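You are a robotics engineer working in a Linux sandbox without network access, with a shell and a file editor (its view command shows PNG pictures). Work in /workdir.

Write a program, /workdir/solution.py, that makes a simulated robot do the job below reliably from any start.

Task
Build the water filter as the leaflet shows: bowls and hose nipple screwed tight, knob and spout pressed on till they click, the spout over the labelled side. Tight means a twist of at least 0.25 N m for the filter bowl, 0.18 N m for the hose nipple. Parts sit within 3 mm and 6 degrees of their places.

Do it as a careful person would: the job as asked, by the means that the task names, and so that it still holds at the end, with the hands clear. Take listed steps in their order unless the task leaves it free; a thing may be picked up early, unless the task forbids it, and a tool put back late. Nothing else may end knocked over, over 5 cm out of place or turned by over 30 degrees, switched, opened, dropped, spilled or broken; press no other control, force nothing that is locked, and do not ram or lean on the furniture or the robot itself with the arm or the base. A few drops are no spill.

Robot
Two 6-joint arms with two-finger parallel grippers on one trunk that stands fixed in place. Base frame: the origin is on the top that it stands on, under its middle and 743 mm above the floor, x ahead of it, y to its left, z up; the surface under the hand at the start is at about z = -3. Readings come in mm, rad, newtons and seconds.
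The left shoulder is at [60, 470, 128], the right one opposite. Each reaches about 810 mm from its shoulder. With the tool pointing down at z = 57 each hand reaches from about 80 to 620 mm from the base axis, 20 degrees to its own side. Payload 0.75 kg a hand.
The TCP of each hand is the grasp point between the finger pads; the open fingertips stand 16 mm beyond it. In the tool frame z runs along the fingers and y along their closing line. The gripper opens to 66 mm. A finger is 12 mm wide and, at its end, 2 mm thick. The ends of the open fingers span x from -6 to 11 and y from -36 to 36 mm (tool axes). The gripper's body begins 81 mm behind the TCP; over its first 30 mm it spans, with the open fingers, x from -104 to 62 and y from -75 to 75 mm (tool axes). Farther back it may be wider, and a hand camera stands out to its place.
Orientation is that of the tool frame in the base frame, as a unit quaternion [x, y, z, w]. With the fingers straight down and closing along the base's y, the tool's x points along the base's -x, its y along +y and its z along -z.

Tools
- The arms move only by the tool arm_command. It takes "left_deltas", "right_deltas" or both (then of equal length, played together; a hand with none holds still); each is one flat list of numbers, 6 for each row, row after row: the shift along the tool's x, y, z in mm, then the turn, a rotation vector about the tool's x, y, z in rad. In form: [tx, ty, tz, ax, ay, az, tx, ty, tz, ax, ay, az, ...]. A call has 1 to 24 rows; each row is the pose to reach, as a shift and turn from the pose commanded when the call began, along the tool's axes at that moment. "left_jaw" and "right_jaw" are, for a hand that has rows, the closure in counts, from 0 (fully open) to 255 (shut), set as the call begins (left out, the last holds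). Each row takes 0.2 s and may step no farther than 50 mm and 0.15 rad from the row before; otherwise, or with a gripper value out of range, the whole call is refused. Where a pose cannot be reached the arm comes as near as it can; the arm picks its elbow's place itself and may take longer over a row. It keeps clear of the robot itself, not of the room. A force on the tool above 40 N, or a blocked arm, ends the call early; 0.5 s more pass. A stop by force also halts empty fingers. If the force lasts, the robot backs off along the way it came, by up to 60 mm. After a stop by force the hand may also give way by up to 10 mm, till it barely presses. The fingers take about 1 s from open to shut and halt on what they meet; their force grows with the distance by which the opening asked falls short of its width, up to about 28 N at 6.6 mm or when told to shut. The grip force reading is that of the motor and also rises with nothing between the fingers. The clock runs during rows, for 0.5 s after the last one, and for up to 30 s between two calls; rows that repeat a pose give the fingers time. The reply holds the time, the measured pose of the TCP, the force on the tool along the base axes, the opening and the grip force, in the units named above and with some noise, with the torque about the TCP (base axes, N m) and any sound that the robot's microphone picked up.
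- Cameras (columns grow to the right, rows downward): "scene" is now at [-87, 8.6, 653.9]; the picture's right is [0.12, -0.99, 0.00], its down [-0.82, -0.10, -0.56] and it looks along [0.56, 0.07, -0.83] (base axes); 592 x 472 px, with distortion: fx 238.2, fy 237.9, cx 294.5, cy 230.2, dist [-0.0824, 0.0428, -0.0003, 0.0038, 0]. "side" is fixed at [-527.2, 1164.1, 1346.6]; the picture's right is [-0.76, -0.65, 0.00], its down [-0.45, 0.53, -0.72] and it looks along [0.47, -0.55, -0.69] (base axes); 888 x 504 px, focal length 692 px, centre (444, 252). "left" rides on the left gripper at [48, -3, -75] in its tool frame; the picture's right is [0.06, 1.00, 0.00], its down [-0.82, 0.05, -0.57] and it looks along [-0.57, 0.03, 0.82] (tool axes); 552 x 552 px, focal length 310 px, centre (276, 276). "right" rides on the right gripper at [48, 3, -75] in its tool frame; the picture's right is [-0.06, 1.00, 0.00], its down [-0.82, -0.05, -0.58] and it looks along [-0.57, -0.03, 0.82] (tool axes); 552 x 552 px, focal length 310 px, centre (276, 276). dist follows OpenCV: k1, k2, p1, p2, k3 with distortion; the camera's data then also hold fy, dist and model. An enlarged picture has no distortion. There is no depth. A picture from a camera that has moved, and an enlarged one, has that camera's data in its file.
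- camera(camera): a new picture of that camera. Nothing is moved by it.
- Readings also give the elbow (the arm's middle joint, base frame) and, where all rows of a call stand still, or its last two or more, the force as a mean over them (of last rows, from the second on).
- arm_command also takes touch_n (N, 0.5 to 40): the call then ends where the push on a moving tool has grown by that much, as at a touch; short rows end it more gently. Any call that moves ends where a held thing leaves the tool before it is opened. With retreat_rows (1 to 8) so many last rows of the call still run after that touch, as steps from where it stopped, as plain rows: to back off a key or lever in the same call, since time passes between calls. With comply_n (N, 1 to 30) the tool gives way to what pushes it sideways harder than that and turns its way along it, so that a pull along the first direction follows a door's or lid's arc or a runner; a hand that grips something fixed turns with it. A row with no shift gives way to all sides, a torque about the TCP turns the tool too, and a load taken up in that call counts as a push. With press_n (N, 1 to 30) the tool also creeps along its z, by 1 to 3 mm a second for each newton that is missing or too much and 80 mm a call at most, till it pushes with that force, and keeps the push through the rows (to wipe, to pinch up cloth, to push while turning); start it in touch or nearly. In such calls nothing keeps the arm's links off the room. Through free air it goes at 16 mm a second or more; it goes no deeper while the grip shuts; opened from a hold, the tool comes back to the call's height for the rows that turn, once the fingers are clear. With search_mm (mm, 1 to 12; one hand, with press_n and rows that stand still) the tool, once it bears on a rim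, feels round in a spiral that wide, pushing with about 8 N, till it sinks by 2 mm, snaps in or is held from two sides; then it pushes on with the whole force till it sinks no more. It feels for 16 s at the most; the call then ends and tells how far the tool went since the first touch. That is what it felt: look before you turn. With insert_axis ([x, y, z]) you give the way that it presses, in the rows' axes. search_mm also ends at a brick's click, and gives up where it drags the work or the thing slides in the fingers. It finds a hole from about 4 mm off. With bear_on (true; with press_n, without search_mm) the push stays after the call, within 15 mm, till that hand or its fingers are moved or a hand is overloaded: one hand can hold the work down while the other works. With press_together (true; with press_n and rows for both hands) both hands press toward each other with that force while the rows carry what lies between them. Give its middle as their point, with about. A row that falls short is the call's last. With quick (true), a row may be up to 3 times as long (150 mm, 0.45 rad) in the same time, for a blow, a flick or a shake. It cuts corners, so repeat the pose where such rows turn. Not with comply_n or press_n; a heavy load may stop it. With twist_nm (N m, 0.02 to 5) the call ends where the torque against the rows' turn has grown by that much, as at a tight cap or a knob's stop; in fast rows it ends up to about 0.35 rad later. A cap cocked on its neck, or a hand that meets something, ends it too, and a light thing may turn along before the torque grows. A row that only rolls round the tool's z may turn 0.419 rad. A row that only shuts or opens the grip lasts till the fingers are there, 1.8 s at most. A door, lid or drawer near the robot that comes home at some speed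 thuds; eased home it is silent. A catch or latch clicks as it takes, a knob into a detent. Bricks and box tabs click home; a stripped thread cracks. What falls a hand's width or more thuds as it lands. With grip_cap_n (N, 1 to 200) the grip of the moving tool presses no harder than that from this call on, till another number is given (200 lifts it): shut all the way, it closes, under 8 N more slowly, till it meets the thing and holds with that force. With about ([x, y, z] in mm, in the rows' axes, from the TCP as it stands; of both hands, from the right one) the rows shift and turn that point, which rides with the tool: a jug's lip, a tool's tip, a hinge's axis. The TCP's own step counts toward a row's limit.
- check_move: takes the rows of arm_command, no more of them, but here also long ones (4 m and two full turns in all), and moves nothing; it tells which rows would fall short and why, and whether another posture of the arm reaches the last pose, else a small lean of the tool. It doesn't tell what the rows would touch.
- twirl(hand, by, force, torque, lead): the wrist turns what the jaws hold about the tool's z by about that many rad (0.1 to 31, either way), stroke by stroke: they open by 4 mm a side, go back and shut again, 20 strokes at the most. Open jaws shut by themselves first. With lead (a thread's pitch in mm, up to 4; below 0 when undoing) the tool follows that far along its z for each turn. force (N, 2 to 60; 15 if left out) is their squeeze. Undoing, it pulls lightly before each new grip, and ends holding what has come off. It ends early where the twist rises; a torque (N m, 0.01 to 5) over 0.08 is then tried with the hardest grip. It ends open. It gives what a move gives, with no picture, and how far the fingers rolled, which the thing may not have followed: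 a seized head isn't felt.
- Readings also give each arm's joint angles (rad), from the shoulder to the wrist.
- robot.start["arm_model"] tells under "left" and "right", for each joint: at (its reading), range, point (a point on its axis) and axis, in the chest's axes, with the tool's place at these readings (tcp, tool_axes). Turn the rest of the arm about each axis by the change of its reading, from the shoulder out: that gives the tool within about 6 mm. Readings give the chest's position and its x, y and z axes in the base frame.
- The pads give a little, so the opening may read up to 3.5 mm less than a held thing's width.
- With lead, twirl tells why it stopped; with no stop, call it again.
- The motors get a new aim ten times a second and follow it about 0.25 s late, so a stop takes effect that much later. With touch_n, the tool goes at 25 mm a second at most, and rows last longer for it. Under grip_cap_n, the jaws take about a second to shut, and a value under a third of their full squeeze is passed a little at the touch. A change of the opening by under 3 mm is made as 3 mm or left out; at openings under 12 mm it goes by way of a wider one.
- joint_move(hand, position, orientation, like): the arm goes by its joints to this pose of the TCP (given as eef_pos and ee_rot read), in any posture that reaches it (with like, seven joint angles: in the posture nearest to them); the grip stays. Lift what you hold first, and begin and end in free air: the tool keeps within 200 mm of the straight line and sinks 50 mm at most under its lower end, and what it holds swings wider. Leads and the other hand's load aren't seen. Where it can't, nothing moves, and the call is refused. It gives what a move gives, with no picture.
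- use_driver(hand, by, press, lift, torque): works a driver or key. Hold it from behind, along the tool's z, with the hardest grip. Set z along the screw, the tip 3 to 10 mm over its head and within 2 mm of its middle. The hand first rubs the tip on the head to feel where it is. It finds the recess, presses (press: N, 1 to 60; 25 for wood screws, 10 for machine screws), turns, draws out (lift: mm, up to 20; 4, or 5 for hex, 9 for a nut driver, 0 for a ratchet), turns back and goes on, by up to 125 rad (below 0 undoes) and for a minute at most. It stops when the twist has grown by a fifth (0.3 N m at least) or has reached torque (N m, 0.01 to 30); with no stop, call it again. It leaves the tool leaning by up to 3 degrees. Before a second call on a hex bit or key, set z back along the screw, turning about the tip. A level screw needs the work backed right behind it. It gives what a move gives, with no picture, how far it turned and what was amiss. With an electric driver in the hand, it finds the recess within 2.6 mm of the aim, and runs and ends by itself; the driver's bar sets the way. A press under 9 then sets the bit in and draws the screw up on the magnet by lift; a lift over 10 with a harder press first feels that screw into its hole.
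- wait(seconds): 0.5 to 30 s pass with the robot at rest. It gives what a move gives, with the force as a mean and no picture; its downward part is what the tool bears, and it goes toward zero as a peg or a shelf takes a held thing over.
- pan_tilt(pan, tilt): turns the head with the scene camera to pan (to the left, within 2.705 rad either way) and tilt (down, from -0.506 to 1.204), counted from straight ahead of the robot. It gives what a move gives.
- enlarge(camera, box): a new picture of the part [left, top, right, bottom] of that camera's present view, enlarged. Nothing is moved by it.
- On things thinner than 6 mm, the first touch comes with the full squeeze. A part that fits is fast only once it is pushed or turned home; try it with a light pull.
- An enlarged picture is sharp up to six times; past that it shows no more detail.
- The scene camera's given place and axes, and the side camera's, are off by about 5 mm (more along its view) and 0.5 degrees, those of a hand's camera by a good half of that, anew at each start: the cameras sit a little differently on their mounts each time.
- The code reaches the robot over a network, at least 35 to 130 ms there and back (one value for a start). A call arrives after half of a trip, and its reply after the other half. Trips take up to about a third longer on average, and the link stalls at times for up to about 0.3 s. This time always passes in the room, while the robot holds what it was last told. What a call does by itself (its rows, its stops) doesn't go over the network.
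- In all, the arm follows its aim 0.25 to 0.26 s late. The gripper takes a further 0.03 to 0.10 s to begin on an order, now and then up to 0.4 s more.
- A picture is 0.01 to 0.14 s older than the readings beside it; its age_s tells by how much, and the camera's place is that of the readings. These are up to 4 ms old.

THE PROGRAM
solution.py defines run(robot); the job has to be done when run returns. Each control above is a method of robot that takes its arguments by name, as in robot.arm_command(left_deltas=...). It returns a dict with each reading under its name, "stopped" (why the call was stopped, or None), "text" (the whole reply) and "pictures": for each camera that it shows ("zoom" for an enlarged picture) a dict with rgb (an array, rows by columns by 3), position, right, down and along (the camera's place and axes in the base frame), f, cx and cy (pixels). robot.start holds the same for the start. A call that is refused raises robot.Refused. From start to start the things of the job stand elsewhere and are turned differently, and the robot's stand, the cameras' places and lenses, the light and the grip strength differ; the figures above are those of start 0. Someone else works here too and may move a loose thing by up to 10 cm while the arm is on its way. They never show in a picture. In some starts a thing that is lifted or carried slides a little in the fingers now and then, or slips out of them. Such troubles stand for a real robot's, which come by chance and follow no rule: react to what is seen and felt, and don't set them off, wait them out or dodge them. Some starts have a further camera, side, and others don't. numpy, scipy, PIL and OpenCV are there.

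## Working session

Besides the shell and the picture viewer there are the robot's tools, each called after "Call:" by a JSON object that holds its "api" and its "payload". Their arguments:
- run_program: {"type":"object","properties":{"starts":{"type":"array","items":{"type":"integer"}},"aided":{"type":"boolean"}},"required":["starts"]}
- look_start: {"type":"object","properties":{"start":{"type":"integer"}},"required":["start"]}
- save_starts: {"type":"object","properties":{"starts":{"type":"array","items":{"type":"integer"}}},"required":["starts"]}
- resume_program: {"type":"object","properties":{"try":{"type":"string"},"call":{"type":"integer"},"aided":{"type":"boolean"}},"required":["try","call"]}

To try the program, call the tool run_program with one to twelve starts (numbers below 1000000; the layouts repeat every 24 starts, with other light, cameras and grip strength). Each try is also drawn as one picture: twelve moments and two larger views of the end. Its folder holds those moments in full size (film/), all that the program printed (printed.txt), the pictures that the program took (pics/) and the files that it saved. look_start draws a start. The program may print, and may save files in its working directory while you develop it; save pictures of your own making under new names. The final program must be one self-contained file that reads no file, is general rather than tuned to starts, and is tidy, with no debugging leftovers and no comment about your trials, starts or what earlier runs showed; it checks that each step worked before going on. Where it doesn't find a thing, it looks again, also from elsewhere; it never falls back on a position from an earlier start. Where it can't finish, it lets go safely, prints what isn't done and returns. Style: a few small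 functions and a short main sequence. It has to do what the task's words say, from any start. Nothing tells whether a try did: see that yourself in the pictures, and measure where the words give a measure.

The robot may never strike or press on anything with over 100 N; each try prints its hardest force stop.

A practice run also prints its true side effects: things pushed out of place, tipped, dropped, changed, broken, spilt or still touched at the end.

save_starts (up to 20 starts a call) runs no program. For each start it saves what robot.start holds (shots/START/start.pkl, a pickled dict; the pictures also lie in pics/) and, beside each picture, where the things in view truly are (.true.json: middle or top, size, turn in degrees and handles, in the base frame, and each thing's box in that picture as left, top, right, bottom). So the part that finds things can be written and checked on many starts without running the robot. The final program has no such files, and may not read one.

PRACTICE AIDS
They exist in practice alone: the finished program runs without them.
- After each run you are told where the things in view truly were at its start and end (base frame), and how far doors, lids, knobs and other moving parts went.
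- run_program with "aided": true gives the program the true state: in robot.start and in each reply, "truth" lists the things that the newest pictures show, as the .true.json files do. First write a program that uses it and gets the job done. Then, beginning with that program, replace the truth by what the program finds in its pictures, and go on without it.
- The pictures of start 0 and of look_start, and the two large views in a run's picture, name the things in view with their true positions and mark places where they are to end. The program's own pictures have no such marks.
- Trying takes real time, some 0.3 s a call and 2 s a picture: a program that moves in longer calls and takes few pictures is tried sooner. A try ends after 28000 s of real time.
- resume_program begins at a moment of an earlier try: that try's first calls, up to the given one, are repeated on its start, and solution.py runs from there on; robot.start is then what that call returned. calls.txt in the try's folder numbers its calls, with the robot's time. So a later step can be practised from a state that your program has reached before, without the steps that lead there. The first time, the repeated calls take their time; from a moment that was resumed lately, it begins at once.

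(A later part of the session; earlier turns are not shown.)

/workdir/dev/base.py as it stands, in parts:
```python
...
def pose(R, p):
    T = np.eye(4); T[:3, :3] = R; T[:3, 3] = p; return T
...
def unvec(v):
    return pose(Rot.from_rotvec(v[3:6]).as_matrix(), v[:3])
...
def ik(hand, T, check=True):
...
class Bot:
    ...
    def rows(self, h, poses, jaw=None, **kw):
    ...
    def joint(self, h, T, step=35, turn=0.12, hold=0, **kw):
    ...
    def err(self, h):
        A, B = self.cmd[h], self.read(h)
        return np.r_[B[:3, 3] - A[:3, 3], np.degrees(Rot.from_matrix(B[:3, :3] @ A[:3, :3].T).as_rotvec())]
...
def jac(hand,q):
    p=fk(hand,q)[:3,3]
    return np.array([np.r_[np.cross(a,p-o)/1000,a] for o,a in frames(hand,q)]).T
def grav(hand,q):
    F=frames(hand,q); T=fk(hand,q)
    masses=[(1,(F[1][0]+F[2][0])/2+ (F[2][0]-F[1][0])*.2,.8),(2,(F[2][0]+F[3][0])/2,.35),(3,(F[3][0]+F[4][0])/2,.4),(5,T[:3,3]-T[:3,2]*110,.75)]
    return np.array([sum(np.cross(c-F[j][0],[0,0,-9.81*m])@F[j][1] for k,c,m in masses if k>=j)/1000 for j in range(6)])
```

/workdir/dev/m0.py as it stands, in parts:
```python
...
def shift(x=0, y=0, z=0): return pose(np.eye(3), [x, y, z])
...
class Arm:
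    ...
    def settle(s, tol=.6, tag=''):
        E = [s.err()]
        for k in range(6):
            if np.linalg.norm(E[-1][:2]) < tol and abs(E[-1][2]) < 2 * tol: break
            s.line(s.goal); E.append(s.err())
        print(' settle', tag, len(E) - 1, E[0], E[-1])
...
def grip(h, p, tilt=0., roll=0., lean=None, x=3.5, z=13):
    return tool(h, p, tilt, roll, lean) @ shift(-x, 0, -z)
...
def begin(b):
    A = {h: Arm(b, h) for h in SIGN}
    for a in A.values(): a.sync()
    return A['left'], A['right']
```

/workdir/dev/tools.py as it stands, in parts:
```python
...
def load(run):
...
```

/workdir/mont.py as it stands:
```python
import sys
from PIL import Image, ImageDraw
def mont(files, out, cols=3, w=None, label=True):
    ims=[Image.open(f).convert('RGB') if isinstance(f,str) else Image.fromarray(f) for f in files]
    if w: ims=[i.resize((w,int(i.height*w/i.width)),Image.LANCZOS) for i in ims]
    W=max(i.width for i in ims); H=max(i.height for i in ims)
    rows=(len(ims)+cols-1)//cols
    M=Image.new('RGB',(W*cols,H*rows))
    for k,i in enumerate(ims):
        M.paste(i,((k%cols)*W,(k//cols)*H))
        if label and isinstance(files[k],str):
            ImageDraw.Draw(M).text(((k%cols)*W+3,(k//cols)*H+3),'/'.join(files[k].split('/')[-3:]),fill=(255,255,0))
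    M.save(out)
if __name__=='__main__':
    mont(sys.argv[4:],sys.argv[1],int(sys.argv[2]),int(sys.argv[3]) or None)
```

Call:
{"api": "run_program", "payload": {"starts": [0], "aided": true}}

```text
start 0: the program ran to its end; ended at 232 s after 205 calls; force stops 0; side effects: none; picture: runs/011_start0/film.png
truly, at the start (base frame, mm): rubber seal middle [242.0, 575.0, 16.0], turned -91.0 degrees; sediment cartridge middle [477.0, 290.0, 50.0], turned -60.0 degrees; end plug middle [95.0, -93.0, 11.0], turned -56.0 degrees; rubber seal middle [241.0, 495.0, 16.0], turned -91.0 degrees; carbon cartridge middle [475.0, 401.0, 50.0], turned -105.0 degrees; end plug middle [423.0, -52.0, 11.0], turned -90.0 degrees; rubber seal middle [239.0, 414.0, 16.0], turned -91.0 degrees; clay cartridge middle [412.0, 197.0, 50.0], turned -95.0 degrees; end plug middle [290.0, -177.0, 11.0], turned -107.0 degrees; inlet sieve middle [418.0, 310.0, 12.0], turned -73.0 degrees; filter bowl middle [416.0, 57.0, 72.0], turned -60.0 degrees; filter bowl middle [510.0, -7.0, 72.0], turned -99.0 degrees; filter bowl middle [425.0, -155.0, 72.0], turned -55.0 degrees; hose nipple middle [345.0, 463.0, 21.0], turned -108.0 degrees; filter tap knob middle [119.0, -180.0, 9.0], turned -65.0 degrees; filter spout middle [307.0, -303.0, 107.0], turned -87.0 degrees
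truly, at the end (base frame, mm): rubber seal middle [290.0, 1.0, 38.0], turned -129.0 degrees; sediment cartridge middle [477.0, 290.0, 50.0], turned -60.0 degrees; end plug middle [80.0, -317.0, 11.0], turned -178.0 degrees; rubber seal middle [240.0, 495.0, 16.0], turned -91.0 degrees; carbon cartridge middle [475.0, 401.0, 50.0], turned -105.0 degrees; end plug middle [423.0, -52.0, 11.0], turned -90.0 degrees; rubber seal middle [306.0, 203.0, 38.0], turned -127.0 degrees; clay cartridge middle [291.0, 3.0, 89.0], turned -121.0 degrees; end plug middle [291.0, 2.0, 150.0], turned -96.0 degrees; inlet sieve middle [418.0, 310.0, 12.0], turned -73.0 degrees; filter bowl middle [404.0, 45.0, 72.0], turned -26.0 degrees; filter bowl middle [510.0, -7.0, 72.0], turned -99.0 degrees; filter bowl middle [291.0, 3.0, 114.0], turned -80.0 degrees; hose nipple middle [345.0, 463.0, 21.0], turned -108.0 degrees; filter tap knob middle [311.0, -87.0, 58.0], turned -93.0 degrees; filter spout middle [159.0, -29.0, 28.0], turned 169.0 degrees
0.08 -0.05  0.01]
  truth filter tap knob [314.0, -86.0, 78.0] head [  27.72 -188.28   41.7 ] yaw -88.0 tilt 0
z 18.0 n 169 t 199.7 err [-0.67 -1.19 -1.38  0.08 -0.09 -0.07] F [-0.2  1.6  3.8] M [-0.05, 0.08, -0.16] w 30.2 g 27.5 None 
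z 14.0 n 170 t 200.5 err [-0.67 -1.09  2.62  0.08 -0.09  0.19] F [ -8.7 -10.9   4. ] M [0.0, 0.04, -0.09] w 30.2 g 27.8 None 
z 11.0 n 171 t 201.3 err [-0.67 -0.29  5.61  0.18 -0.04  0.44] F [-1.3 -2.5  8. ] M [-0.33, 0.09, 0.09] w 30.2 g 28.2 None 
z 8.0 n 172 t 202.0 err [-1.8  -0.24 -0.78  0.28  0.01  0.3 ] F [-0.4 -0.1  4.3] M [0.06, -0.06, 0.1] w 30.2 g 28.3 None 
z 5.0 n 173 t 202.8 err [-1.69 -0.04  2.12  0.08  0.17 -0.06] F [-7.2 -8.8  2.3] M [0.18, 0.04, 0.08] w 30.2 g 28.3 None 
z 2.0 n 174 t 203.6 err [-2.    0.06  4.52  0.23  0.12  0.61] F [-1.7  2.  12.8] M [-0.21, 0.05, -0.11] w 30.2 g 28.2 None 
z -1.0 n 175 t 204.4 err [-1.9  -0.04  6.72  0.23  0.12  0.3 ] F [-1.3 -1.7 14. ] M [-0.15, 0.14, 0.11] w 30.2 g 28.3 None 
  truth filter tap knob [311.0, -87.0, 58.0] head [  24.8  -189.47   21.7 ] yaw -93.0 tilt 0
 settle pre 3 [-1.07 -0.08  0.43  0.21  0.1  -0.02] [-0.17 -0.57 -0.46 -0.15 -0.01  0.66]
shut n 187 t 217.4 err [-1.4  -1.07 -2.91 -0.23  0.34  0.09] F [-1.4 -0.7  1. ] M [-0.03, -0.05, 0.12] w 9.0 g 27.5 None 
  truth filter spout [307.0, -304.0, 185.0] head [  34.88 -406.27  148.7 ] yaw -88.0 tilt 2
 settle pre 2 [ 0.65 -0.71 -2.91 -0.18  0.09 -0.23] [ 0.25  0.73  1.49  0.04 -0.04 -0.24]
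  truth filter spout [222.0, -79.0, 157.0] head [ -64.54 -187.26  120.7 ] yaw -95.0 tilt 1
z 16.0 n 195 t 224.6 err [ 0.14 -1.06 -2.   -0.3  -0.13 -0.21] F [3.8 6.4 3.3] M [-0.04, 0.09, 0.0] w 9.0 g 28.1 None 
z 12.0 n 196 t 225.3 err [ 0.34  0.14  1.61  0.03 -0.26  0.13] F [3.6 7.7 7.2] M [-0.21, -0.06, -0.12] w 9.0 g 28.3 None 
z 8.0 n 197 t 226.1 err [ 0.23  0.83  5.51  0.6  -0.3   0.14] F [ 1.7  3.6 13. ] M [-0.33, 0.02, 0.13] w 9.0 g 28.0 None 
z 4.0 n 198 t 226.9 err [ 0.03  0.62  9.43  1.16 -0.56  0.03] F [ 2.   3.3 16.2] M [-0.3, 0.13, 0.12] w 9.2 g 28.4 None 
z 1.0 n 199 t 227.7 err [ 0.12  1.22 11.73  1.38 -0.69  0.03] F [ 1.8  3.3 16.5] M [-0.28, 0.18, 0.07] w 9.2 g 28.1 None 
z -2.0 n 200 t 228.4 err [ 0.22  1.41 13.34  1.61 -0.81  0.04] F [ 0.8  1.4 17.5] M [-0.31, 0.15, 0.12] w 9.5 g 28.2 None 
z -5.0 n 201 t 229.2 err [ 0.42  1.6  14.44  1.72 -0.82  0.04] F [ 0.7 -0.1 18.8] M [-0.29, 0.14, 0.08] w 9.5 g 27.6 None 
  truth filter spout [159.0, -29.0, 28.0] head [-130.65 -141.45   -8.3 ] yaw 169.0 tilt 108
```

```bash
cd /workdir; d=$(ls -d runs/* | tail -1); grep -v settle $d/printed.txt | cut -c1-190 | head -100;  python3 mont.py tmp/a.png 6 260 $(ls $d/pics/*zoom.png | head -30)
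```

```text
shut n 10 t 11.8 err [-0.83  0.3  -1.6  -0.05  0.37  0.03] F [-1.  -1.3  1.2] M [-0.06, -0.1, 0.0] w 4.0 g 27.9 None 
  truth rubber seal [305.0, 205.0, 68.0] head [ -0.14 101.53  31.7 ] yaw -126.0 tilt 0
z 18.0 n 18 t 20.1 err [ 0.38 -0.64 -2.36  0.   -0.25 -0.07] F [1.4 0.1 3.4] M [0.03, 0.12, -0.08] w 4.0 g 28.0 None 
  truth rubber seal [306.0, 204.0, 40.0] head [  0.93 100.59   3.7 ] yaw -126.0 tilt 4
tamp 20 n 22 t 23.2 err [ 0.59  0.03 -0.43 -0.04  0.01  0.05] F [0.7 0.7 3.5] M [0.07, 0.1, 0.01] w 0.0 g 21.8 None 
tamp 12 n 23 t 24.2 err [ 0.24  0.22  0.17 -0.03 -0.    0.08] F [ 0.7 -0.8  4. ] M [0.03, 0.13, 0.02] w 0.0 g 22.2 None 
tamp 8 n 24 t 25.0 err [ 0.46  0.15  0.57 -0.03 -0.01 -0.01] F [ 0.6 -0.8  3.9] M [0.05, 0.08, 0.02] w 0.0 g 21.9 None 
tamp 6 n 25 t 25.8 err [ 0.69  0.01  0.03 -0.07 -0.24  0.47] F [ 2.3 -0.8  4.2] M [0.06, 0.16, -0.06] w 0.0 g 21.7 None 
  truth rubber seal [306.0, 204.0, 38.0] head [  0.93 100.59   1.7 ] yaw -126.0 tilt 0
shut n 32 t 35.0 err [-1.43 -0.87 -0.69 -0.25  0.18  0.04] F [2.2 1.2 1.7] M [-0.12, 0.08, -0.02] w 4.5 g 9.4 None 
  truth rubber seal [292.0, 3.0, 65.0] head [  -0.   -100.89   28.7 ] yaw -127.0 tilt 1
z 18.0 n 40 t 46.7 err [-0.03 -1.11 -1.77  0.19  0.18 -0.05] F [-1.4  1.1  2.5] M [0.15, 0.01, 0.02] w 4.5 g 9.4 None 
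  truth rubber seal [293.0, 2.0, 47.0] head [   1.06 -101.83   10.7 ] yaw -127.0 tilt 5
tamp 20 n 44 t 50.6 err [ 0.82  0.02 -1.44 -0.24 -0.05  0.17] F [ 1.2 -0.6  1.6] M [0.13, 0.0, -0.03] w 0.0 g 0.1 None 
tamp 12 n 45 t 51.6 err [ 0.87 -0.81 -0.47 -0.38 -0.13  0.2 ] F [ 0.2 -1.2  2.7] M [0.13, 0.02, 0.0] w 0.0 g 0.6 None 
tamp 8 n 46 t 52.4 err [ 0.29 -0.69 -1.51 -0.17  0.16  0.1 ] F [ 0.9 -0.3  3. ] M [0.12, 0.0, 0.07] w 0.0 g 0.5 None 
tamp 6 n 47 t 53.2 err [ 0.59 -0.88  0.57 -0.2   0.05  0.1 ] F [1.  0.1 1.8] M [-0.14, 0.01, -0.09] w 0.0 g 0.1 None 
  truth rubber seal [292.0, 3.0, 40.0] head [  -0.   -100.89    3.7 ] yaw -127.0 tilt 5
shut n 55 t 61.8 err [-0.97 -0.4  -1.52 -0.11  0.12 -0.19] F [ 0.9 -0.8  4.1] M [0.03, 0.16, -0.02] w 44.0 g 28.3 None 
  truth clay cartridge [293.0, 1.0, 117.0] head [   1.12 -102.82   80.7 ] yaw -121.0 tilt 1
z 10.0 n 61 t 68.5 err [ 0.23 -0.87  0.85 -0.07  0.17 -0.07] F [0.3 0.  3.1] M [0.27, 0.08, -0.04] w 44.0 g 28.1 None 
z 0.0 n 62 t 69.5 err [ 0.27 -0.76  1.   -0.35 -0.09 -0.06] F [ 0.5 -0.9  2.6] M [0.16, 0.15, -0.05] w 44.0 g 27.7 None 
z -2.0 n 63 t 70.3 err [ 1.22  0.32  0.47 -0.28  0.32  0.2 ] F [-1.  -0.6  1.4] M [0.01, 0.12, -0.02] w 44.0 g 27.5 None 
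  truth clay cartridge [292.0, 5.0, 89.0] head [ -0.13 -98.9   52.7 ] yaw -121.0 tilt 0
shut n 78 t 91.3 err [-1.2  -0.78 -0.84  0.12  0.12  0.22] F [-0.4  0.8  3.4] M [-0.03, -0.02, -0.07] w 12.2 g 28.3 None 
  truth end plug [293.0, 4.0, 163.0] head [  0.93 -99.83 126.7 ] yaw -95.0 tilt 0
z 5.0 n 85 t 99.5 err [ 1.16  0.22  2.82  0.09 -0.17 -0.08] F [0.1 0.8 3.8] M [-0.04, 0.12, -0.09] w 12.0 g 28.0 None 
z 0.0 n 86 t 100.3 err [ 2.04  1.91  6.24  0.58 -0.55 -0.03] F [2.2 4.3 9.7] M [-0.15, 0.02, -0.09] w 12.0 g 28.1 None 
z -2.0 n 87 t 101.1 err [ 1.73  2.61  7.43  0.77 -0.47  0.15] F [0.9 2.7 9.3] M [-0.13, 0.07, 0.0] w 12.0 g 27.3 None 
  truth end plug [291.0, 4.0, 150.0] head [ -1.07 -99.96 113.7 ] yaw -95.0 tilt 9
shut n 100 t 115.2 err [ 1.89  0.08  0.92 -0.01 -0.2  -0.03] F [-0.6  0.6  4.7] M [-0.15, 0.03, -0.05] w 39.5 g 27.8 None 
  truth filter bowl [290.0, 1.0, 243.0] head [  -1.87 -103.02  206.7 ] yaw -32.0 tilt 1
z 60.0 n 109 t 127.4 err [-0.01  1.3   3.02  0.02  0.07  0.04] F [ 4.7 10.7  2.9] M [-0.15, 0.01, 0.0] w 39.5 g 27.9 None 
z 20.0 n 110 t 129.7 err [ 0.45  0.49  3.43 -0.14 -0.15  0.15] F [2.6 5.4 3.2] M [-0.12, 0.09, 0.01] w 39.5 g 28.0 None 
  truth filter bowl [290.0, 1.0, 131.0] head [  -1.87 -103.02   94.7 ] yaw -32.0 tilt 1
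z 14.0 n 113 t 131.5 err [ 0.22  1.15  3.33  0.25 -0.04  0.03] F [1.4 3.6 2.6] M [-0.17, 0.08, -0.1] w 39.5 g 28.3 None 
z 10.0 n 114 t 132.3 err [ 0.    1.24  3.84  0.3  -0.14  0.02] F [1.1 4.2 2.4] M [-0.11, 0.03, -0.1] w 39.5 g 27.8 None 
z 7.0 n 115 t 133.1 err [ 0.09  2.82  3.84  0.45 -0.22  0.19] F [-1.9 -1.4  4.3] M [-0.08, 0.07, -0.1] w 39.2 g 27.8 None 
z 4.0 n 116 t 133.8 err [ 0.08  2.82  6.84  0.6  -0.26  0.2 ] F [2.  6.5 7.5] M [-0.32, 0.04, 0.04] w 39.2 g 28.0 None 
  truth filter bowl [291.0, 3.0, 121.0] head [  -1.   -100.96   84.7 ] yaw -32.0 tilt 0
stroke 0 rolled 5.73 z 7.3 F [1.9, 3.5, 1.5] M [0.11, 0.18, 0.15] 39.0 151.1
  truth filter bowl [291.0, 3.0, 118.0] head [  -1.   -100.96   81.7 ] yaw 0.0 tilt 0
stroke 1 rolled 5.74 z 4.1 F [0.8, 2.7, -5.4] M [0.03, -0.31, 0.16] 39.0 163.9
  truth filter bowl [291.0, 3.0, 115.0] head [  -1.   -100.96   78.7 ] yaw 31.0 tilt 0
STOPPED 148 stopped in row 8 (right hand): the torque grew by the amount asked; the commanded pose is now the measured one
  NEWS ['stopped in row 8 (right hand): the torque grew by the amount asked; the commanded pose is now the measured one']
stroke 2 rolled 2.30 z 2.5 F [1.6, 5.3, 7.0] M [-0.07, 0.07, -0.11] 39.5 177.9
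  truth filter bowl [291.0, 3.0, 114.0] head [  -1.   -100.96   77.7 ] yaw -80.0 tilt 0
shut n 160 t 190.7 err [-0.76 -0.99 -2.96 -0.2   0.05  0.51] F [-1.2  3.6  6.2] M [-0.15, -0.1, -0.07] w 30.2 g 27.9 None 
  truth filter tap knob [314.0, -86.0, 78.0] head [  27.72 -188.28   41.7 ] yaw -88.0 tilt 0
z 18.0 n 169 t 199.7 err [-0.67 -1.19 -1.38  0.08 -0.09 -0.07] F [-0.2  1.6  3.8] M [-0.05, 0.08, -0.16] w 30.2 g 27.5 None 
z 14.0 n 170 t 200.5 err [-0.67 -1.09  2.62  0.08 -0.09  0.19] F [ -8.7 -10.9   4. ] M [0.0, 0.04, -0.09] w 30.2 g 27.8 None 
z 11.0 n 171 t 201.3 err [-0.67 -0.29  5.61  0.18 -0.04  0.44] F [-1.3 -2.5  8. ] M [-0.33, 0.09, 0.09] w 30.2 g 28.2 None 
z 8.0 n 172 t 202.0 err [-1.8  -0.24 -0.78  0.28  0.01  0.3 ] F [-0.4 -0.1  4.3] M [0.06, -0.06, 0.1] w 30.2 g 28.3 None 
z 5.0 n 173 t 202.8 err [-1.69 -0.04  2.12  0.08  0.17 -0.06] F [-7.2 -8.8  2.3] M [0.18, 0.04, 0.08] w 30.2 g 28.3 None 
z 2.0 n 174 t 203.6 err [-2.    0.06  4.52  0.23  0.12  0.61] F [-1.7  2.  12.8] M [-0.21, 0.05, -0.11] w 30.2 g 28.2 None 
z -1.0 n 175 t 204.4 err [-1.9  -0.04  6.72  0.23  0.12  0.3 ] F [-1.3 -1.7 14. ] M [-0.15, 0.14, 0.11] w 30.2 g 28.3 None 
  truth filter tap knob [311.0, -87.0, 58.0] head [  24.8  -189.47   21.7 ] yaw -93.0 tilt 0
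shut n 187 t 217.4 err [-1.4  -1.07 -2.91 -0.23  0.34  0.09] F [-1.4 -0.7  1. ] M [-0.03, -0.05, 0.12] w 9.0 g 27.5 None 
  truth filter spout [307.0, -304.0, 185.0] head [  34.88 -406.27  148.7 ] yaw -88.0 tilt 2
  truth filter spout [222.0, -79.0, 157.0] head [ -64.54 -187.26  120.7 ] yaw -95.0 tilt 1
z 16.0 n 195 t 224.6 err [ 0.14 -1.06 -2.   -0.3  -0.13 -0.21] F [3.8 6.4 3.3] M [-0.04, 0.09, 0.0] w 9.0 g 28.1 None 
z 12.0 n 196 t 225.3 err [ 0.34  0.14  1.61  0.03 -0.26  0.13] F [3.6 7.7 7.2] M [-0.21, -0.06, -0.12] w 9.0 g 28.3 None 
z 8.0 n 197 t 226.1 err [ 0.23  0.83  5.51  0.6  -0.3   0.14] F [ 1.7  3.6 13. ] M [-0.33, 0.02, 0.13] w 9.0 g 28.0 None 
z 4.0 n 198 t 226.9 err [ 0.03  0.62  9.43  1.16 -0.56  0.03] F [ 2.   3.3 16.2] M [-0.3, 0.13, 0.12] w 9.2 g 28.4 None 
z 1.0 n 199 t 227.7 err [ 0.12  1.22 11.73  1.38 -0.69  0.03] F [ 1.8  3.3 16.5] M [-0.28, 0.18, 0.07] w 9.2 g 28.1 None 
z -2.0 n 200 t 228.4 err [ 0.22  1.41 13.34  1.61 -0.81  0.04] F [ 0.8  1.4 17.5] M [-0.31, 0.15, 0.12] w 9.5 g 28.2 None 
z -5.0 n 201 t 229.2 err [ 0.42  1.6  14.44  1.72 -0.82  0.04] F [ 0.7 -0.1 18.8] M [-0.29, 0.14, 0.08] w 9.5 g 27.6 None 
  truth filter spout [159.0, -29.0, 28.0] head [-130.65 -141.45   -8.3 ] yaw 169.0 tilt 108
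```

View /workdir/tmp/a.png

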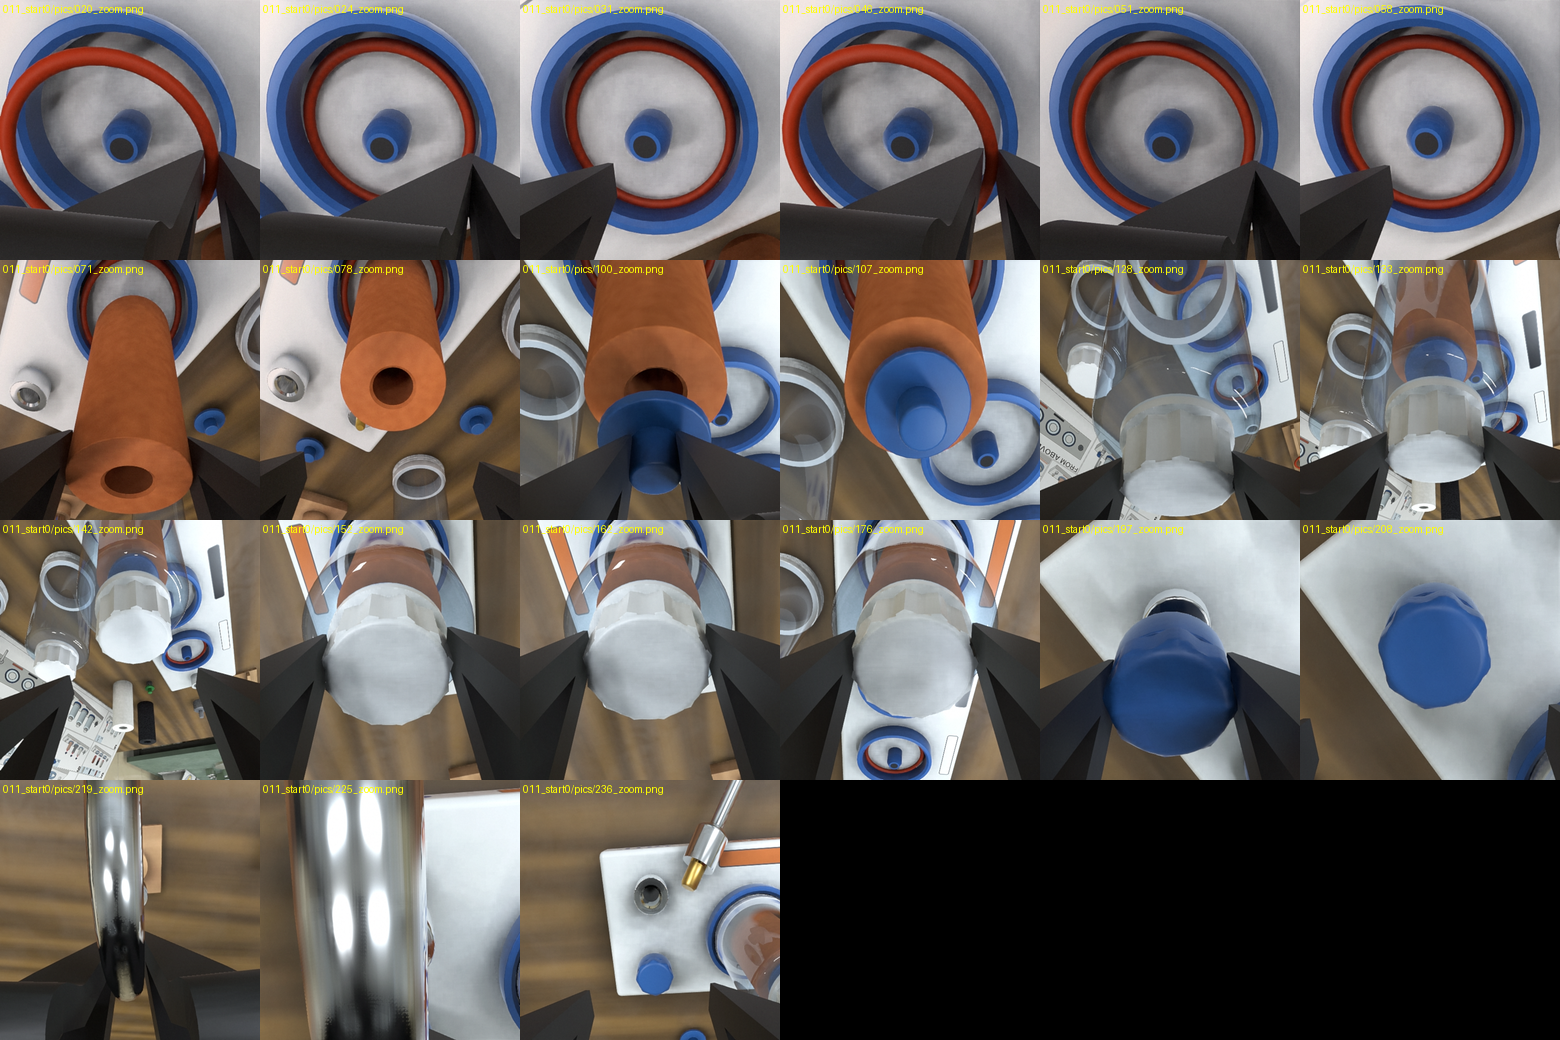

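```bash
cd /workdir
python3 - <<'E'
import pickle
log=pickle.load(open('/workdir/runs/011_start0/log.pkl','rb'))
last=None
for e in log:
    t=e['r'].get('truth')
    if t:
        P=[x['centre'] for x in t if 'plug' in x['name'] and x['centre'][0]<200]
        if P and P!=last: print(e['n'],e['name'],e['r']['t'] if 't' in e['r'] else '',P); last=P
for e in log:
    if e['n'] in range(148,162): print(e['n'],e['name'],e['r'].get('right_eef_pos'),e['r'].get('right_ee_rot'),e['r'].get('right_joint angles'))
E
python3 mont.py tmp/a.png 3 520 runs/011_start0/pics/{078,100,236}_zoom.png $(ls runs/011_start0/film/*.png | tail -6 | head -3)
```

```text
0 start 0.0 [[95.0, -93.0, 11.0]]
203 arm_command 231.1 [[80.0, -319.0, 14.0]]
204 arm_command 232.3 [[80.0, -317.0, 11.0]]
148 arm_command [291.2, 0.4, 189.9] [0.722, -0.692, -0.005, 0.004] [1.11, 0.663, 0.0, 0.7, 0.01, 1.785, -0.501]
149 enlarge None None None
150 arm_command [291.3, 0.7, 189.9] [0.726, -0.688, -0.004, 0.003] [1.11, 0.663, 0.0, 0.7, 0.01, 1.784, -0.513]
151 arm_command [290.4, 3.7, 218.6] [0.728, -0.686, -0.005, 0.005] [1.114, 0.773, 0.0, 0.396, 0.012, 1.981, -0.513]
152 arm_command [250.6, -195.0, 258.5] [-0.446, 0.895, 0.004, -0.007] [0.956, -0.073, 0.0, 1.553, 0.014, 1.67, 0.031]
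153 joint_move [250.6, -200.6, 264.9] [-0.441, 0.897, 0.001, -0.011] [0.948, -0.079, 0.0, 1.541, 0.012, 1.7, 0.033]
154 arm_command [120.0, -175.8, 141.1] [-0.613, 0.79, 0.004, -0.004] [1.361, -0.145, 0.0, 2.03, 0.012, 1.26, 0.038]
155 arm_command [121.8, -179.2, 49.5] [-0.607, 0.795, 0.001, -0.009] [1.353, 0.0, 0.0, 2.211, 0.016, 0.944, 0.038]
156 arm_command [122.0, -178.4, 48.6] [-0.607, 0.795, 0.002, -0.007] [1.353, 0.0, 0.0, 2.213, 0.014, 0.939, 0.04]
157 arm_command [120.3, -179.0, 48.9] [-0.608, 0.794, 0.0, -0.009] [1.36, 0.0, 0.0, 2.211, 0.014, 0.944, 0.044]
158 arm_command [120.4, -177.3, 48.7] [-0.608, 0.794, 0.003, -0.007] [1.36, 0.0, 0.0, 2.211, 0.016, 0.935, 0.044]
159 arm_command [119.7, -178.6, 21.4] [-0.611, 0.791, 0.0, -0.007] [1.361, 0.065, 0.0, 2.248, 0.014, 0.841, 0.037]
160 arm_command [119.4, -178.5, 20.8] [-0.612, 0.791, 0.001, -0.007] [1.361, 0.065, 0.0, 2.25, 0.016, 0.838, 0.033]
161 arm_command [121.0, -177.9, 140.5] [-0.612, 0.791, 0.005, -0.002] [1.358, -0.155, 0.0, 2.042, 0.012, 1.25, 0.037]
```

View /workdir/tmp/a.png

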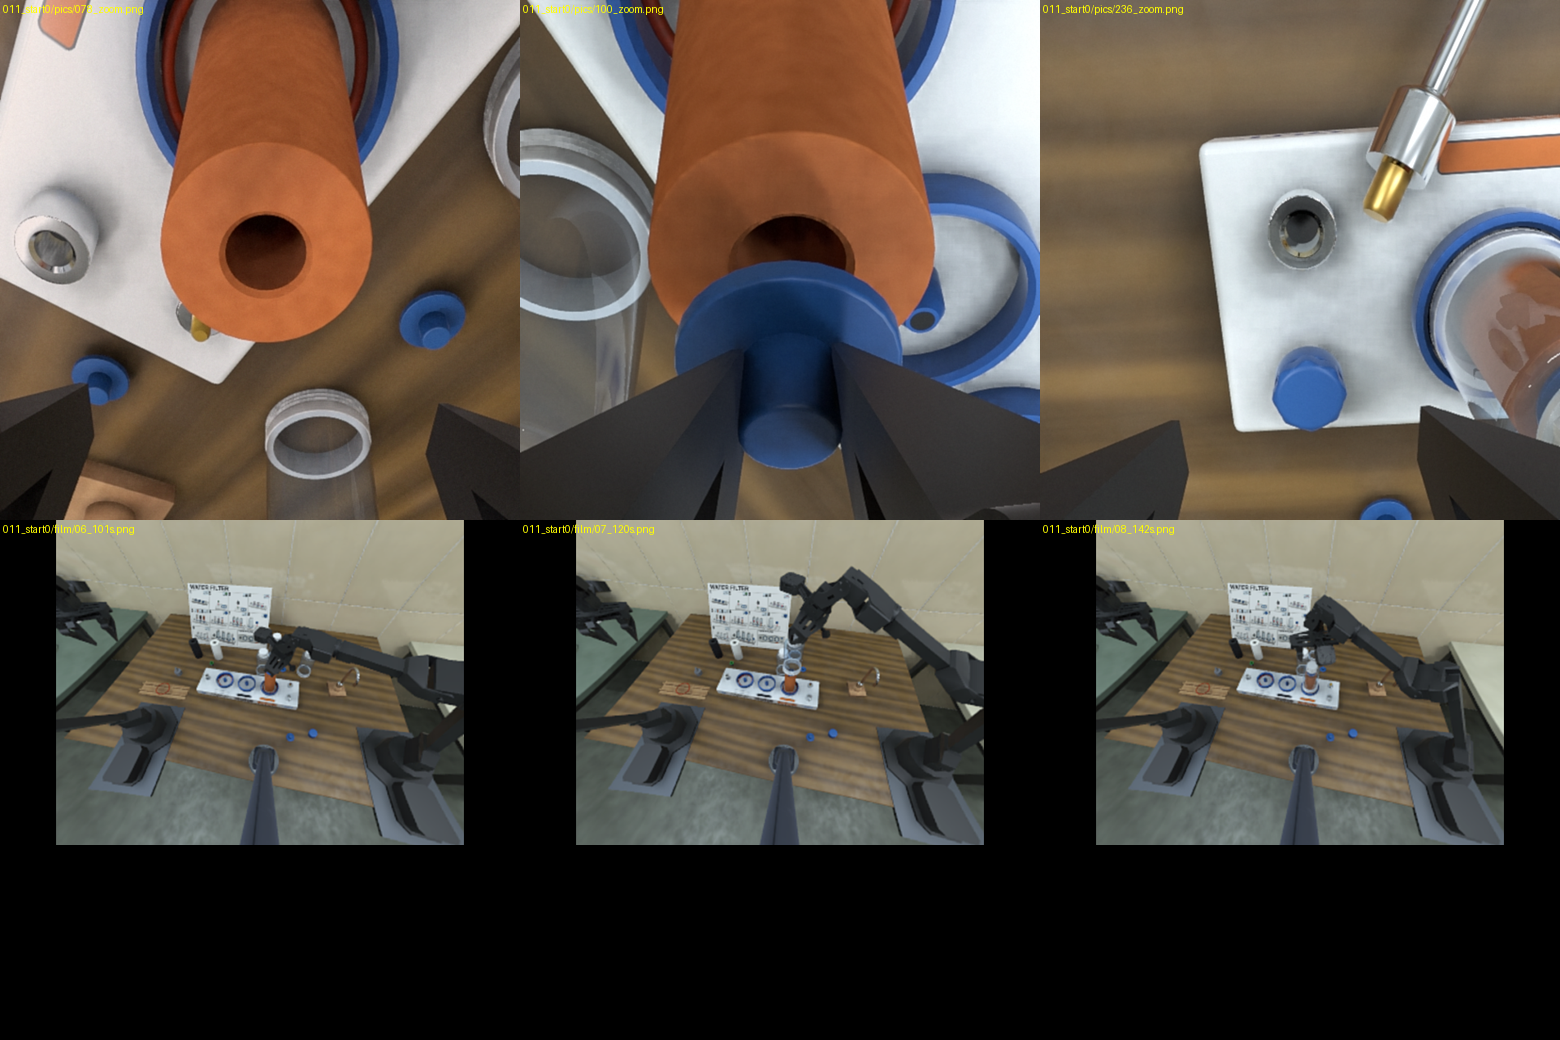

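```bash
cd /workdir
cd dev; cat > lag4.py <<'E'
from tools import *
from base import *
from scipy.optimize import least_squares
def data(d,h,stop=999):
    log,_=load(d); prev=None;synced=False;R=[]
    for e in log:
        if e['n']>stop: break
        if e['name']=='joint_move' and e['kw']['hand']==h: synced=True
        if not synced or not (h+'_deltas' in e['kw'] or (e['name']=='joint_move' and e['kw']['hand']==h)): continue
        r=e['r']; q=ik(h,pose(Rot.from_quat(r[h+'_ee_rot']).as_matrix(),r[h+'_eef_pos']),False); c=ik(h,e['cmd'][h],False)
        if r['stopped']: synced=False; continue
        if prev is not None and h+'_deltas' in e['kw'] and c is not None and q is not None:
            D=np.reshape(e['kw'][h+'_deltas'],(-1,6)); P=[ik(h,prev[2]@unvec(v),False) for v in D]; P=[prev[1]]+P
            if all(p is not None for p in P):
                k=len(P)-2
                while k>0 and abs(P[-1]-P[k]).max()<1e-6: k-=1
                R.append(dict(q=q,c=c,dq=q-prev[0],v=P[-1]-P[k],n=e['n'],w=r[h+'_opening'],g=r[h+'_gripper_force'],F=r[h+'_force'],M=r[h+'_ft_torque']))
        prev=(q,c,e['cmd'][h])
    return R
if __name__=='__main__':
  for d,h in [('006_start0','left'),('006_start4','left'),('006_start7','left'),('011_start0','left'),('006_start0','right'),('006_start4','right'),('006_start7','right'),('011_start0','right')]:
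    R=data('/workdir/runs/'+d,h); print(d,h,len(R))
    L=np.degrees([r['q']-r['c'] for r in R]); dq=np.degrees([r['dq'] for r in R]); v=np.degrees([r['v'] for r in R]); g=np.array([grav(h,r['q']) for r in R])
    tau=np.array([jac(h,r['q']).T@np.r_[r['F'],r['M']] for r in R])
    for j in range(6):
        m=(abs(dq[:,j])>.5)&(np.sign(dq[:,j])==np.sign(v[:,j])); s=np.sign(dq[:,j])
        A=np.c_[np.ones(len(s)),g[:,j]*(j in(1,2,4)),-s,s*np.minimum(abs(v[:,j]),4)]
        f=least_squares(lambda x:np.r_[(A@x-L[:,j])[m],x*.01],np.zeros(4),loss='soft_l1',f_scale=.1)
        B=np.c_[np.ones(len(s)),g[:,j]*(j in(1,2,4)),tau[:,j]]
        f2=least_squares(lambda x:np.r_[(B@x-L[:,j]),x*.01],np.zeros(3),loss='soft_l1',f_scale=.1)
        print('   ',j,m.sum(),f.x,'mad %.2f'%(1.48*np.median(abs(f.fun))),'| tau model',f2.x,'mad %.2f'%(1.48*np.median(abs(f2.fun))),'tau fric %.2f'%np.median((-tau[:,j]*s)[m]))
E
python3 lag4.py
```

```text
006_start0 left 68
    0 23 [ 0.17 -0.    0.07 -0.11] mad 0.22 | tau model [ 0.09 -0.    0.73] mad 0.22 tau fric 0.25
    1 22 [ 0.06  0.14  0.29 -0.05] mad 0.15 | tau model [ 0.09  0.07 -0.03] mad 0.19 tau fric -0.25
    2 19 [ 1.75 -0.32  0.35 -0.11] mad 0.12 | tau model [ 2.45 -0.55  0.24] mad 0.24 tau fric 1.89
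    3 21 [-0.13  0.   -0.05 -0.32] mad 0.09 | tau model [-0.11  0.    0.35] mad 0.22 tau fric -0.02
    4 21 [ 0.06  0.27  0.05 -0.04] mad 0.11 | tau model [ 0.07  0.56 -0.01] mad 0.15 tau fric 0.00
    5 23 [-0.01  0.    0.28  0.03] mad 0.14 | tau model [0.1  0.   1.79] mad 0.33 tau fric 0.08
006_start4 left 68
    0 27 [ 0.02  0.    0.18 -0.1 ] mad 0.13 | tau model [-0.02  0.    0.76] mad 0.28 tau fric 0.19
    1 20 [ 0.1   0.14  0.27 -0.08] mad 0.11 | tau model [0.1  0.07 0.02] mad 0.20 tau fric -0.40
    2 16 [-1.07  0.47  0.41 -0.17] mad 0.06 | tau model [ 0.74 -0.08  0.25] mad 0.25 tau fric 2.45
    3 24 [ 0.01  0.   -0.   -0.33] mad 0.12 | tau model [0.05 0.   0.27] mad 0.23 tau fric -0.14
    4 24 [ 0.08 -0.09  0.1  -0.11] mad 0.11 | tau model [0.03 0.65 0.03] mad 0.14 tau fric 0.02
    5 25 [ 0.03  0.    0.1  -0.06] mad 0.15 | tau model [-0.01  0.    1.09] mad 0.30 tau fric 0.07
006_start7 left 68
    0 27 [ 0.05 -0.    0.19 -0.06] mad 0.22 | tau model [0.1  0.   0.81] mad 0.30 tau fric 0.19
    1 20 [0.13 0.09 0.27 0.01] mad 0.08 | tau model [-0.    0.09  0.06] mad 0.20 tau fric -0.37
    2 17 [ 0.96 -0.09  0.44  0.  ] mad 0.11 | tau model [ 0.58 -0.02  0.22] mad 0.21 tau fric 1.85
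    3 24 [ 0.02  0.   -0.11 -0.51] mad 0.14 | tau model [0.03 0.   0.11] mad 0.22 tau fric -0.08
    4 20 [ 0.06  0.35  0.08 -0.06] mad 0.10 | tau model [0.1  0.43 0.07] mad 0.14 tau fric -0.21
    5 23 [-0.   -0.    0.04 -0.08] mad 0.23 | tau model [0.15 0.   1.9 ] mad 0.28 tau fric 0.08
011_start0 left 56
    0 13 [ 0.16  0.   -0.27 -0.16] mad 0.31 | tau model [ 0.01 -0.    0.44] mad 0.23 tau fric 0.22
    1 34 [ 0.08  0.15  0.59 -0.04] mad 0.16 | tau model [0.33 0.08 0.36] mad 0.36 tau fric 0.86
    2 37 [-0.87  0.4   0.37 -0.07] mad 0.22 | tau model [-0.73  0.34  0.26] mad 0.24 tau fric 1.17
    3 4 [ 0.08 -0.    0.1   1.33] mad 0.01 | tau model [-0.    0.    0.12] mad 0.11 tau fric 0.14
    4 42 [ 0.12 -0.09  0.06 -0.07] mad 0.25 | tau model [ 0.16 -0.25 -0.07] mad 0.28 tau fric -0.09
    5 11 [-0.02  0.   -0.11 -0.14] mad 0.05 | tau model [-0.03  0.    0.85] mad 0.18 tau fric 0.08
006_start0 right 68
    0 20 [ 0.13 -0.    0.14 -0.01] mad 0.26 | tau model [0.14 0.   0.59] mad 0.27 tau fric 0.14
    1 20 [-0.08  0.17  0.31 -0.  ] mad 0.15 | tau model [0.17 0.18 0.07] mad 0.16 tau fric -0.32
    2 21 [ 1.99 -0.39  0.38 -0.07] mad 0.09 | tau model [ 2.37 -0.51  0.22] mad 0.16 tau fric 1.71
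    3 22 [-0.05 -0.    0.06 -0.05] mad 0.11 | tau model [-0.02  0.    0.08] mad 0.17 tau fric -0.02
    4 23 [ 0.06  0.97  0.03 -0.05] mad 0.14 | tau model [-0.01  1.77  0.09] mad 0.18 tau fric -0.13
    5 23 [ 0.07 -0.    0.17 -0.01] mad 0.29 | tau model [0.09 0.   2.59] mad 0.22 tau fric 0.10
006_start4 right 68
    0 22 [-0.07  0.    0.32  0.  ] mad 0.18 | tau model [-0.03  0.    0.83] mad 0.43 tau fric 0.25
    1 22 [-0.19  0.18  0.34 -0.05] mad 0.16 | tau model [0.16 0.15 0.11] mad 0.24 tau fric -0.16
    2 21 [ 0.13  0.16  0.39 -0.02] mad 0.16 | tau model [ 1.93 -0.38  0.24] mad 0.19 tau fric 1.50
    3 22 [-0.03 -0.    0.08 -0.11] mad 0.10 | tau model [0.02 0.   0.32] mad 0.26 tau fric 0.07
    4 22 [ 0.02  0.17  0.09 -0.01] mad 0.10 | tau model [-0.03  1.24 -0.03] mad 0.15 tau fric -0.13
    5 27 [ 0.1   0.    0.05 -0.11] mad 0.25 | tau model [0.07 0.   2.43] mad 0.25 tau fric 0.11
006_start7 right 68
    0 22 [-0.   -0.    0.29  0.04] mad 0.13 | tau model [0.1 0.  0.7] mad 0.30 tau fric 0.23
    1 18 [-0.2   0.19  0.43 -0.05] mad 0.06 | tau model [0.23 0.19 0.03] mad 0.16 tau fric -0.21
    2 16 [-2.65  0.9   0.46 -0.04] mad 0.18 | tau model [ 2.43 -0.54  0.23] mad 0.16 tau fric 1.98
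    3 23 [-0.02  0.    0.03 -0.13] mad 0.13 | tau model [-0.06  0.    0.22] mad 0.20 tau fric 0.00
    4 21 [ 0.    1.07 -0.01 -0.06] mad 0.08 | tau model [0.05 1.19 0.02] mad 0.13 tau fric 0.06
    5 24 [ 0.04 -0.    0.18 -0.06] mad 0.20 | tau model [0.1 0.  1.9] mad 0.29 tau fric 0.11
011_start0 right 121
    0 13 [ 0.14 -0.   -0.02 -0.07] mad 0.09 | tau model [0.04 0.   0.38] mad 0.17 tau fric 0.20
    1 38 [ 0.04  0.16  0.55 -0.07] mad 0.25 | tau model [0.3  0.09 0.18] mad 0.61 tau fric -0.14
    2 61 [-0.4   0.27  0.33 -0.1 ] mad 0.33 | tau model [-0.83  0.4   0.2 ] mad 0.45 tau fric 2.38
    3 9 [-0.09  0.   -0.11 -0.23] mad 0.13 | tau model [ 0.   -0.    0.25] mad 0.11 tau fric -0.10
    4 62 [ 0.02  0.48  0.02 -0.05] mad 0.27 | tau model [ 0.07  0.11 -0.03] mad 0.36 tau fric -1.04
    5 20 [ 0.14 -0.   -0.02 -0.2 ] mad 0.22 | tau model [0.01 0.   2.43] mad 0.29 tau fric 0.09
```

```bash
cd /workdir; cat > dev/e7.py <<'E'
def main(b):
    L, R = begin(b)
    G = grip('right', [290, -120, 200], .2); R.joint(G); R.settle()
    h = 'right'
    def go(tag, d, n, rows=1, hold=0, **kw):
        E = []
        for k in range(n):
            A = b.cmd[h]; b.rows(h, [shift(*np.array(d) * (i + 1) / rows) @ A for i in range(rows)] + [shift(*d) @ A] * hold, **kw); E.append(b.err(h))
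        E = np.array(E); print(tag, 'sd of diff/1.41', np.diff(E[n // 3:], axis=0).std(0) / 1.41); print(E[:, :3].T)
    go('tiny', [0, 0, -.001], 6)
    go('.05', [0, 0, -.05], 6)
    go('.3', [0, 0, -.3], 12)
    go('1', [0, 0, -1], 12)
    go('3', [0, 0, -3], 12)
    go('3 rows', [0, 0, -3], 12, 4)
    go('3 hold', [0, 0, -3], 12, 1, 3)
    go('fast', [0, 0, 100], 1, 3); go('hold', [0, 0, 0], 4)
    go('fast', [60, -100, 0], 1, 3); go('hold', [0, 0, 0], 4)
    go('y', [1, .6, 0], 15)
    go('y-', [-1, -.6, 0], 15)
    go('touch', [0, 0, -3], 12, touch_n=20)
E
cat dev/base.py dev/m0.py dev/x0.py dev/e7.py > solution.py
```

```text
(no output)
```

Call:
{"api": "run_program", "payload": {"starts": [0]}}

```text
start 0: the program ran to its end; ended at 119 s after 131 calls; force stops 0; side effects: none; picture: runs/012_start0/film.png
truly, at the start (base frame, mm): rubber seal middle [242.0, 575.0, 16.0], turned -91.0 degrees; sediment cartridge middle [477.0, 290.0, 50.0], turned -60.0 degrees; end plug middle [95.0, -93.0, 11.0], turned -56.0 degrees; rubber seal middle [241.0, 495.0, 16.0], turned -91.0 degrees; carbon cartridge middle [475.0, 401.0, 50.0], turned -105.0 degrees; end plug middle [423.0, -52.0, 11.0], turned -90.0 degrees; rubber seal middle [239.0, 414.0, 16.0], turned -91.0 degrees; clay cartridge middle [412.0, 197.0, 50.0], turned -95.0 degrees; end plug middle [290.0, -177.0, 11.0], turned -107.0 degrees; inlet sieve middle [418.0, 310.0, 12.0], turned -73.0 degrees; filter bowl middle [416.0, 57.0, 72.0], turned -60.0 degrees; filter bowl middle [510.0, -7.0, 72.0], turned -99.0 degrees; filter bowl middle [425.0, -155.0, 72.0], turned -55.0 degrees; hose nipple middle [345.0, 463.0, 21.0], turned -108.0 degrees; filter tap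 knob middle [119.0, -180.0, 9.0], turned -65.0 degrees; filter spout middle [307.0, -303.0, 107.0], turned -87.0 degrees
truly, at the end (base frame, mm): rubber seal middle [242.0, 575.0, 16.0], turned -91.0 degrees; sediment cartridge middle [477.0, 290.0, 50.0], turned -60.0 degrees; end plug middle [95.0, -93.0, 11.0], turned -56.0 degrees; rubber seal middle [241.0, 495.0, 16.0], turned -91.0 degrees; carbon cartridge middle [475.0, 401.0, 50.0], turned -105.0 degrees; end plug middle [423.0, -52.0, 11.0], turned -90.0 degrees; rubber seal middle [239.0, 414.0, 16.0], turned -91.0 degrees; clay cartridge middle [412.0, 197.0, 50.0], turned -95.0 degrees; end plug middle [290.0, -177.0, 11.0], turned -107.0 degrees; inlet sieve middle [418.0, 310.0, 12.0], turned -73.0 degrees; filter bowl middle [416.0, 57.0, 72.0], turned -60.0 degrees; filter bowl middle [510.0, -7.0, 72.0], turned -99.0 degrees; filter bowl middle [425.0, -155.0, 72.0], turned -55.0 degrees; hose nipple middle [345.0, 463.0, 21.0], turned -108.0 degrees; filter tap knob middle [119.0, -180.0, 9.0], turned -65.0 degrees; filter spout middle [307.0, -303.0, 107.0], turned -87.0 degrees
17 -1.07 -0.67 -0.57 -1.07 -0.77 -1.07 -1.17 -1.57]
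 [-0.54  0.06 -0.44 -0.64 -0.44 -0.14  0.26 -0.54 -0.24 -0.34 -0.64 -1.84]
 [-3.04 -3.64 -3.84 -2.14 -2.34 -2.74 -2.44 -3.74 -2.14 -3.34 -1.94 -2.34]]
3 hold sd of diff/1.41 [0.18 0.3  0.42 0.06 0.03 0.06]
[[-1.07 -0.87 -1.07 -0.77 -0.57 -0.67 -0.47 -0.27 -0.57 -0.57 -0.87 -0.47]
 [-0.94 -1.54 -1.94 -1.44 -1.24 -1.34 -1.04 -0.34 -0.94 -1.24 -1.34 -0.84]
 [-1.84 -1.94 -2.14 -2.64 -3.04 -3.04 -2.94 -1.94 -2.14 -2.34 -2.94 -1.84]]
  ret = _var(a, axis=axis, dtype=dtype, out=out, ddof=ddof,
  arrmean = um.true_divide(arrmean, div, out=arrmean,
  ret = um.true_divide(
fast sd of diff/1.41 [nan nan nan nan nan nan]
[[ -1.17]
 [ -1.54]
 [-17.04]]
hold sd of diff/1.41 [0. 0. 0. 0. 0. 0.]
[[ -1.27  -1.27  -1.27  -1.27]
 [ -1.64  -1.64  -1.64  -1.64]
 [-16.24 -16.14 -16.14 -16.14]]
fast sd of diff/1.41 [nan nan nan nan nan nan]
[[ 0.53]
 [ 0.46]
 [-7.24]]
hold sd of diff/1.41 [0. 0. 0. 0. 0. 0.]
[[ 0.03  0.03  0.03  0.03]
 [ 0.56  0.56  0.56  0.56]
 [-7.24 -7.24 -7.24 -7.24]]
y sd of diff/1.41 [0.33 0.29 0.34 0.05 0.04 0.01]
[[-1.07 -2.17 -2.87 -3.87 -4.47 -5.17 -4.67 -5.57 -5.07 -4.97 -5.27 -5.17 -4.57 -4.97 -5.17]
 [-0.04 -0.64 -1.04 -1.64 -2.04 -2.44 -2.04 -2.74 -2.04 -1.94 -2.04 -2.14 -1.64 -1.84 -2.04]
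 [-7.44 -7.44 -7.34 -7.34 -8.74 -9.14 -8.74 -8.94 -8.24 -7.94 -8.14 -8.64 -7.94 -8.54 -8.04]]
y- sd of diff/1.41 [0.35 0.24 0.22 0.02 0.05 0.  ]
[[-3.97 -2.97 -2.07 -0.87  0.03  0.13  0.53  0.73  0.93  1.43  0.53  0.93  1.63  1.23  1.83]
 [-1.74 -1.14 -0.84 -0.24  0.16 -0.14  0.06  0.06 -0.04  0.16 -0.64 -0.74 -0.34 -0.54 -0.24]
 [-8.04 -8.04 -7.94 -7.94 -8.44 -9.34 -9.14 -8.84 -8.34 -8.64 -8.94 -8.74 -8.54 -8.24 -8.64]]
touch sd of diff/1.41 [0.17 0.13 0.42 0.08 0.05 0.08]
[[ 1.03  0.63  0.53  0.83  0.93  0.63  1.03  0.63  0.63  0.43  0.23  0.23]
 [-0.94 -1.44 -1.44 -1.34 -1.44 -1.44 -1.14 -1.24 -1.34 -1.24 -1.54 -1.74]
 [-7.84 -8.24 -7.74 -6.34 -6.44 -5.94 -3.94 -3.44 -2.94 -2.24 -2.34 -1.84]]
```

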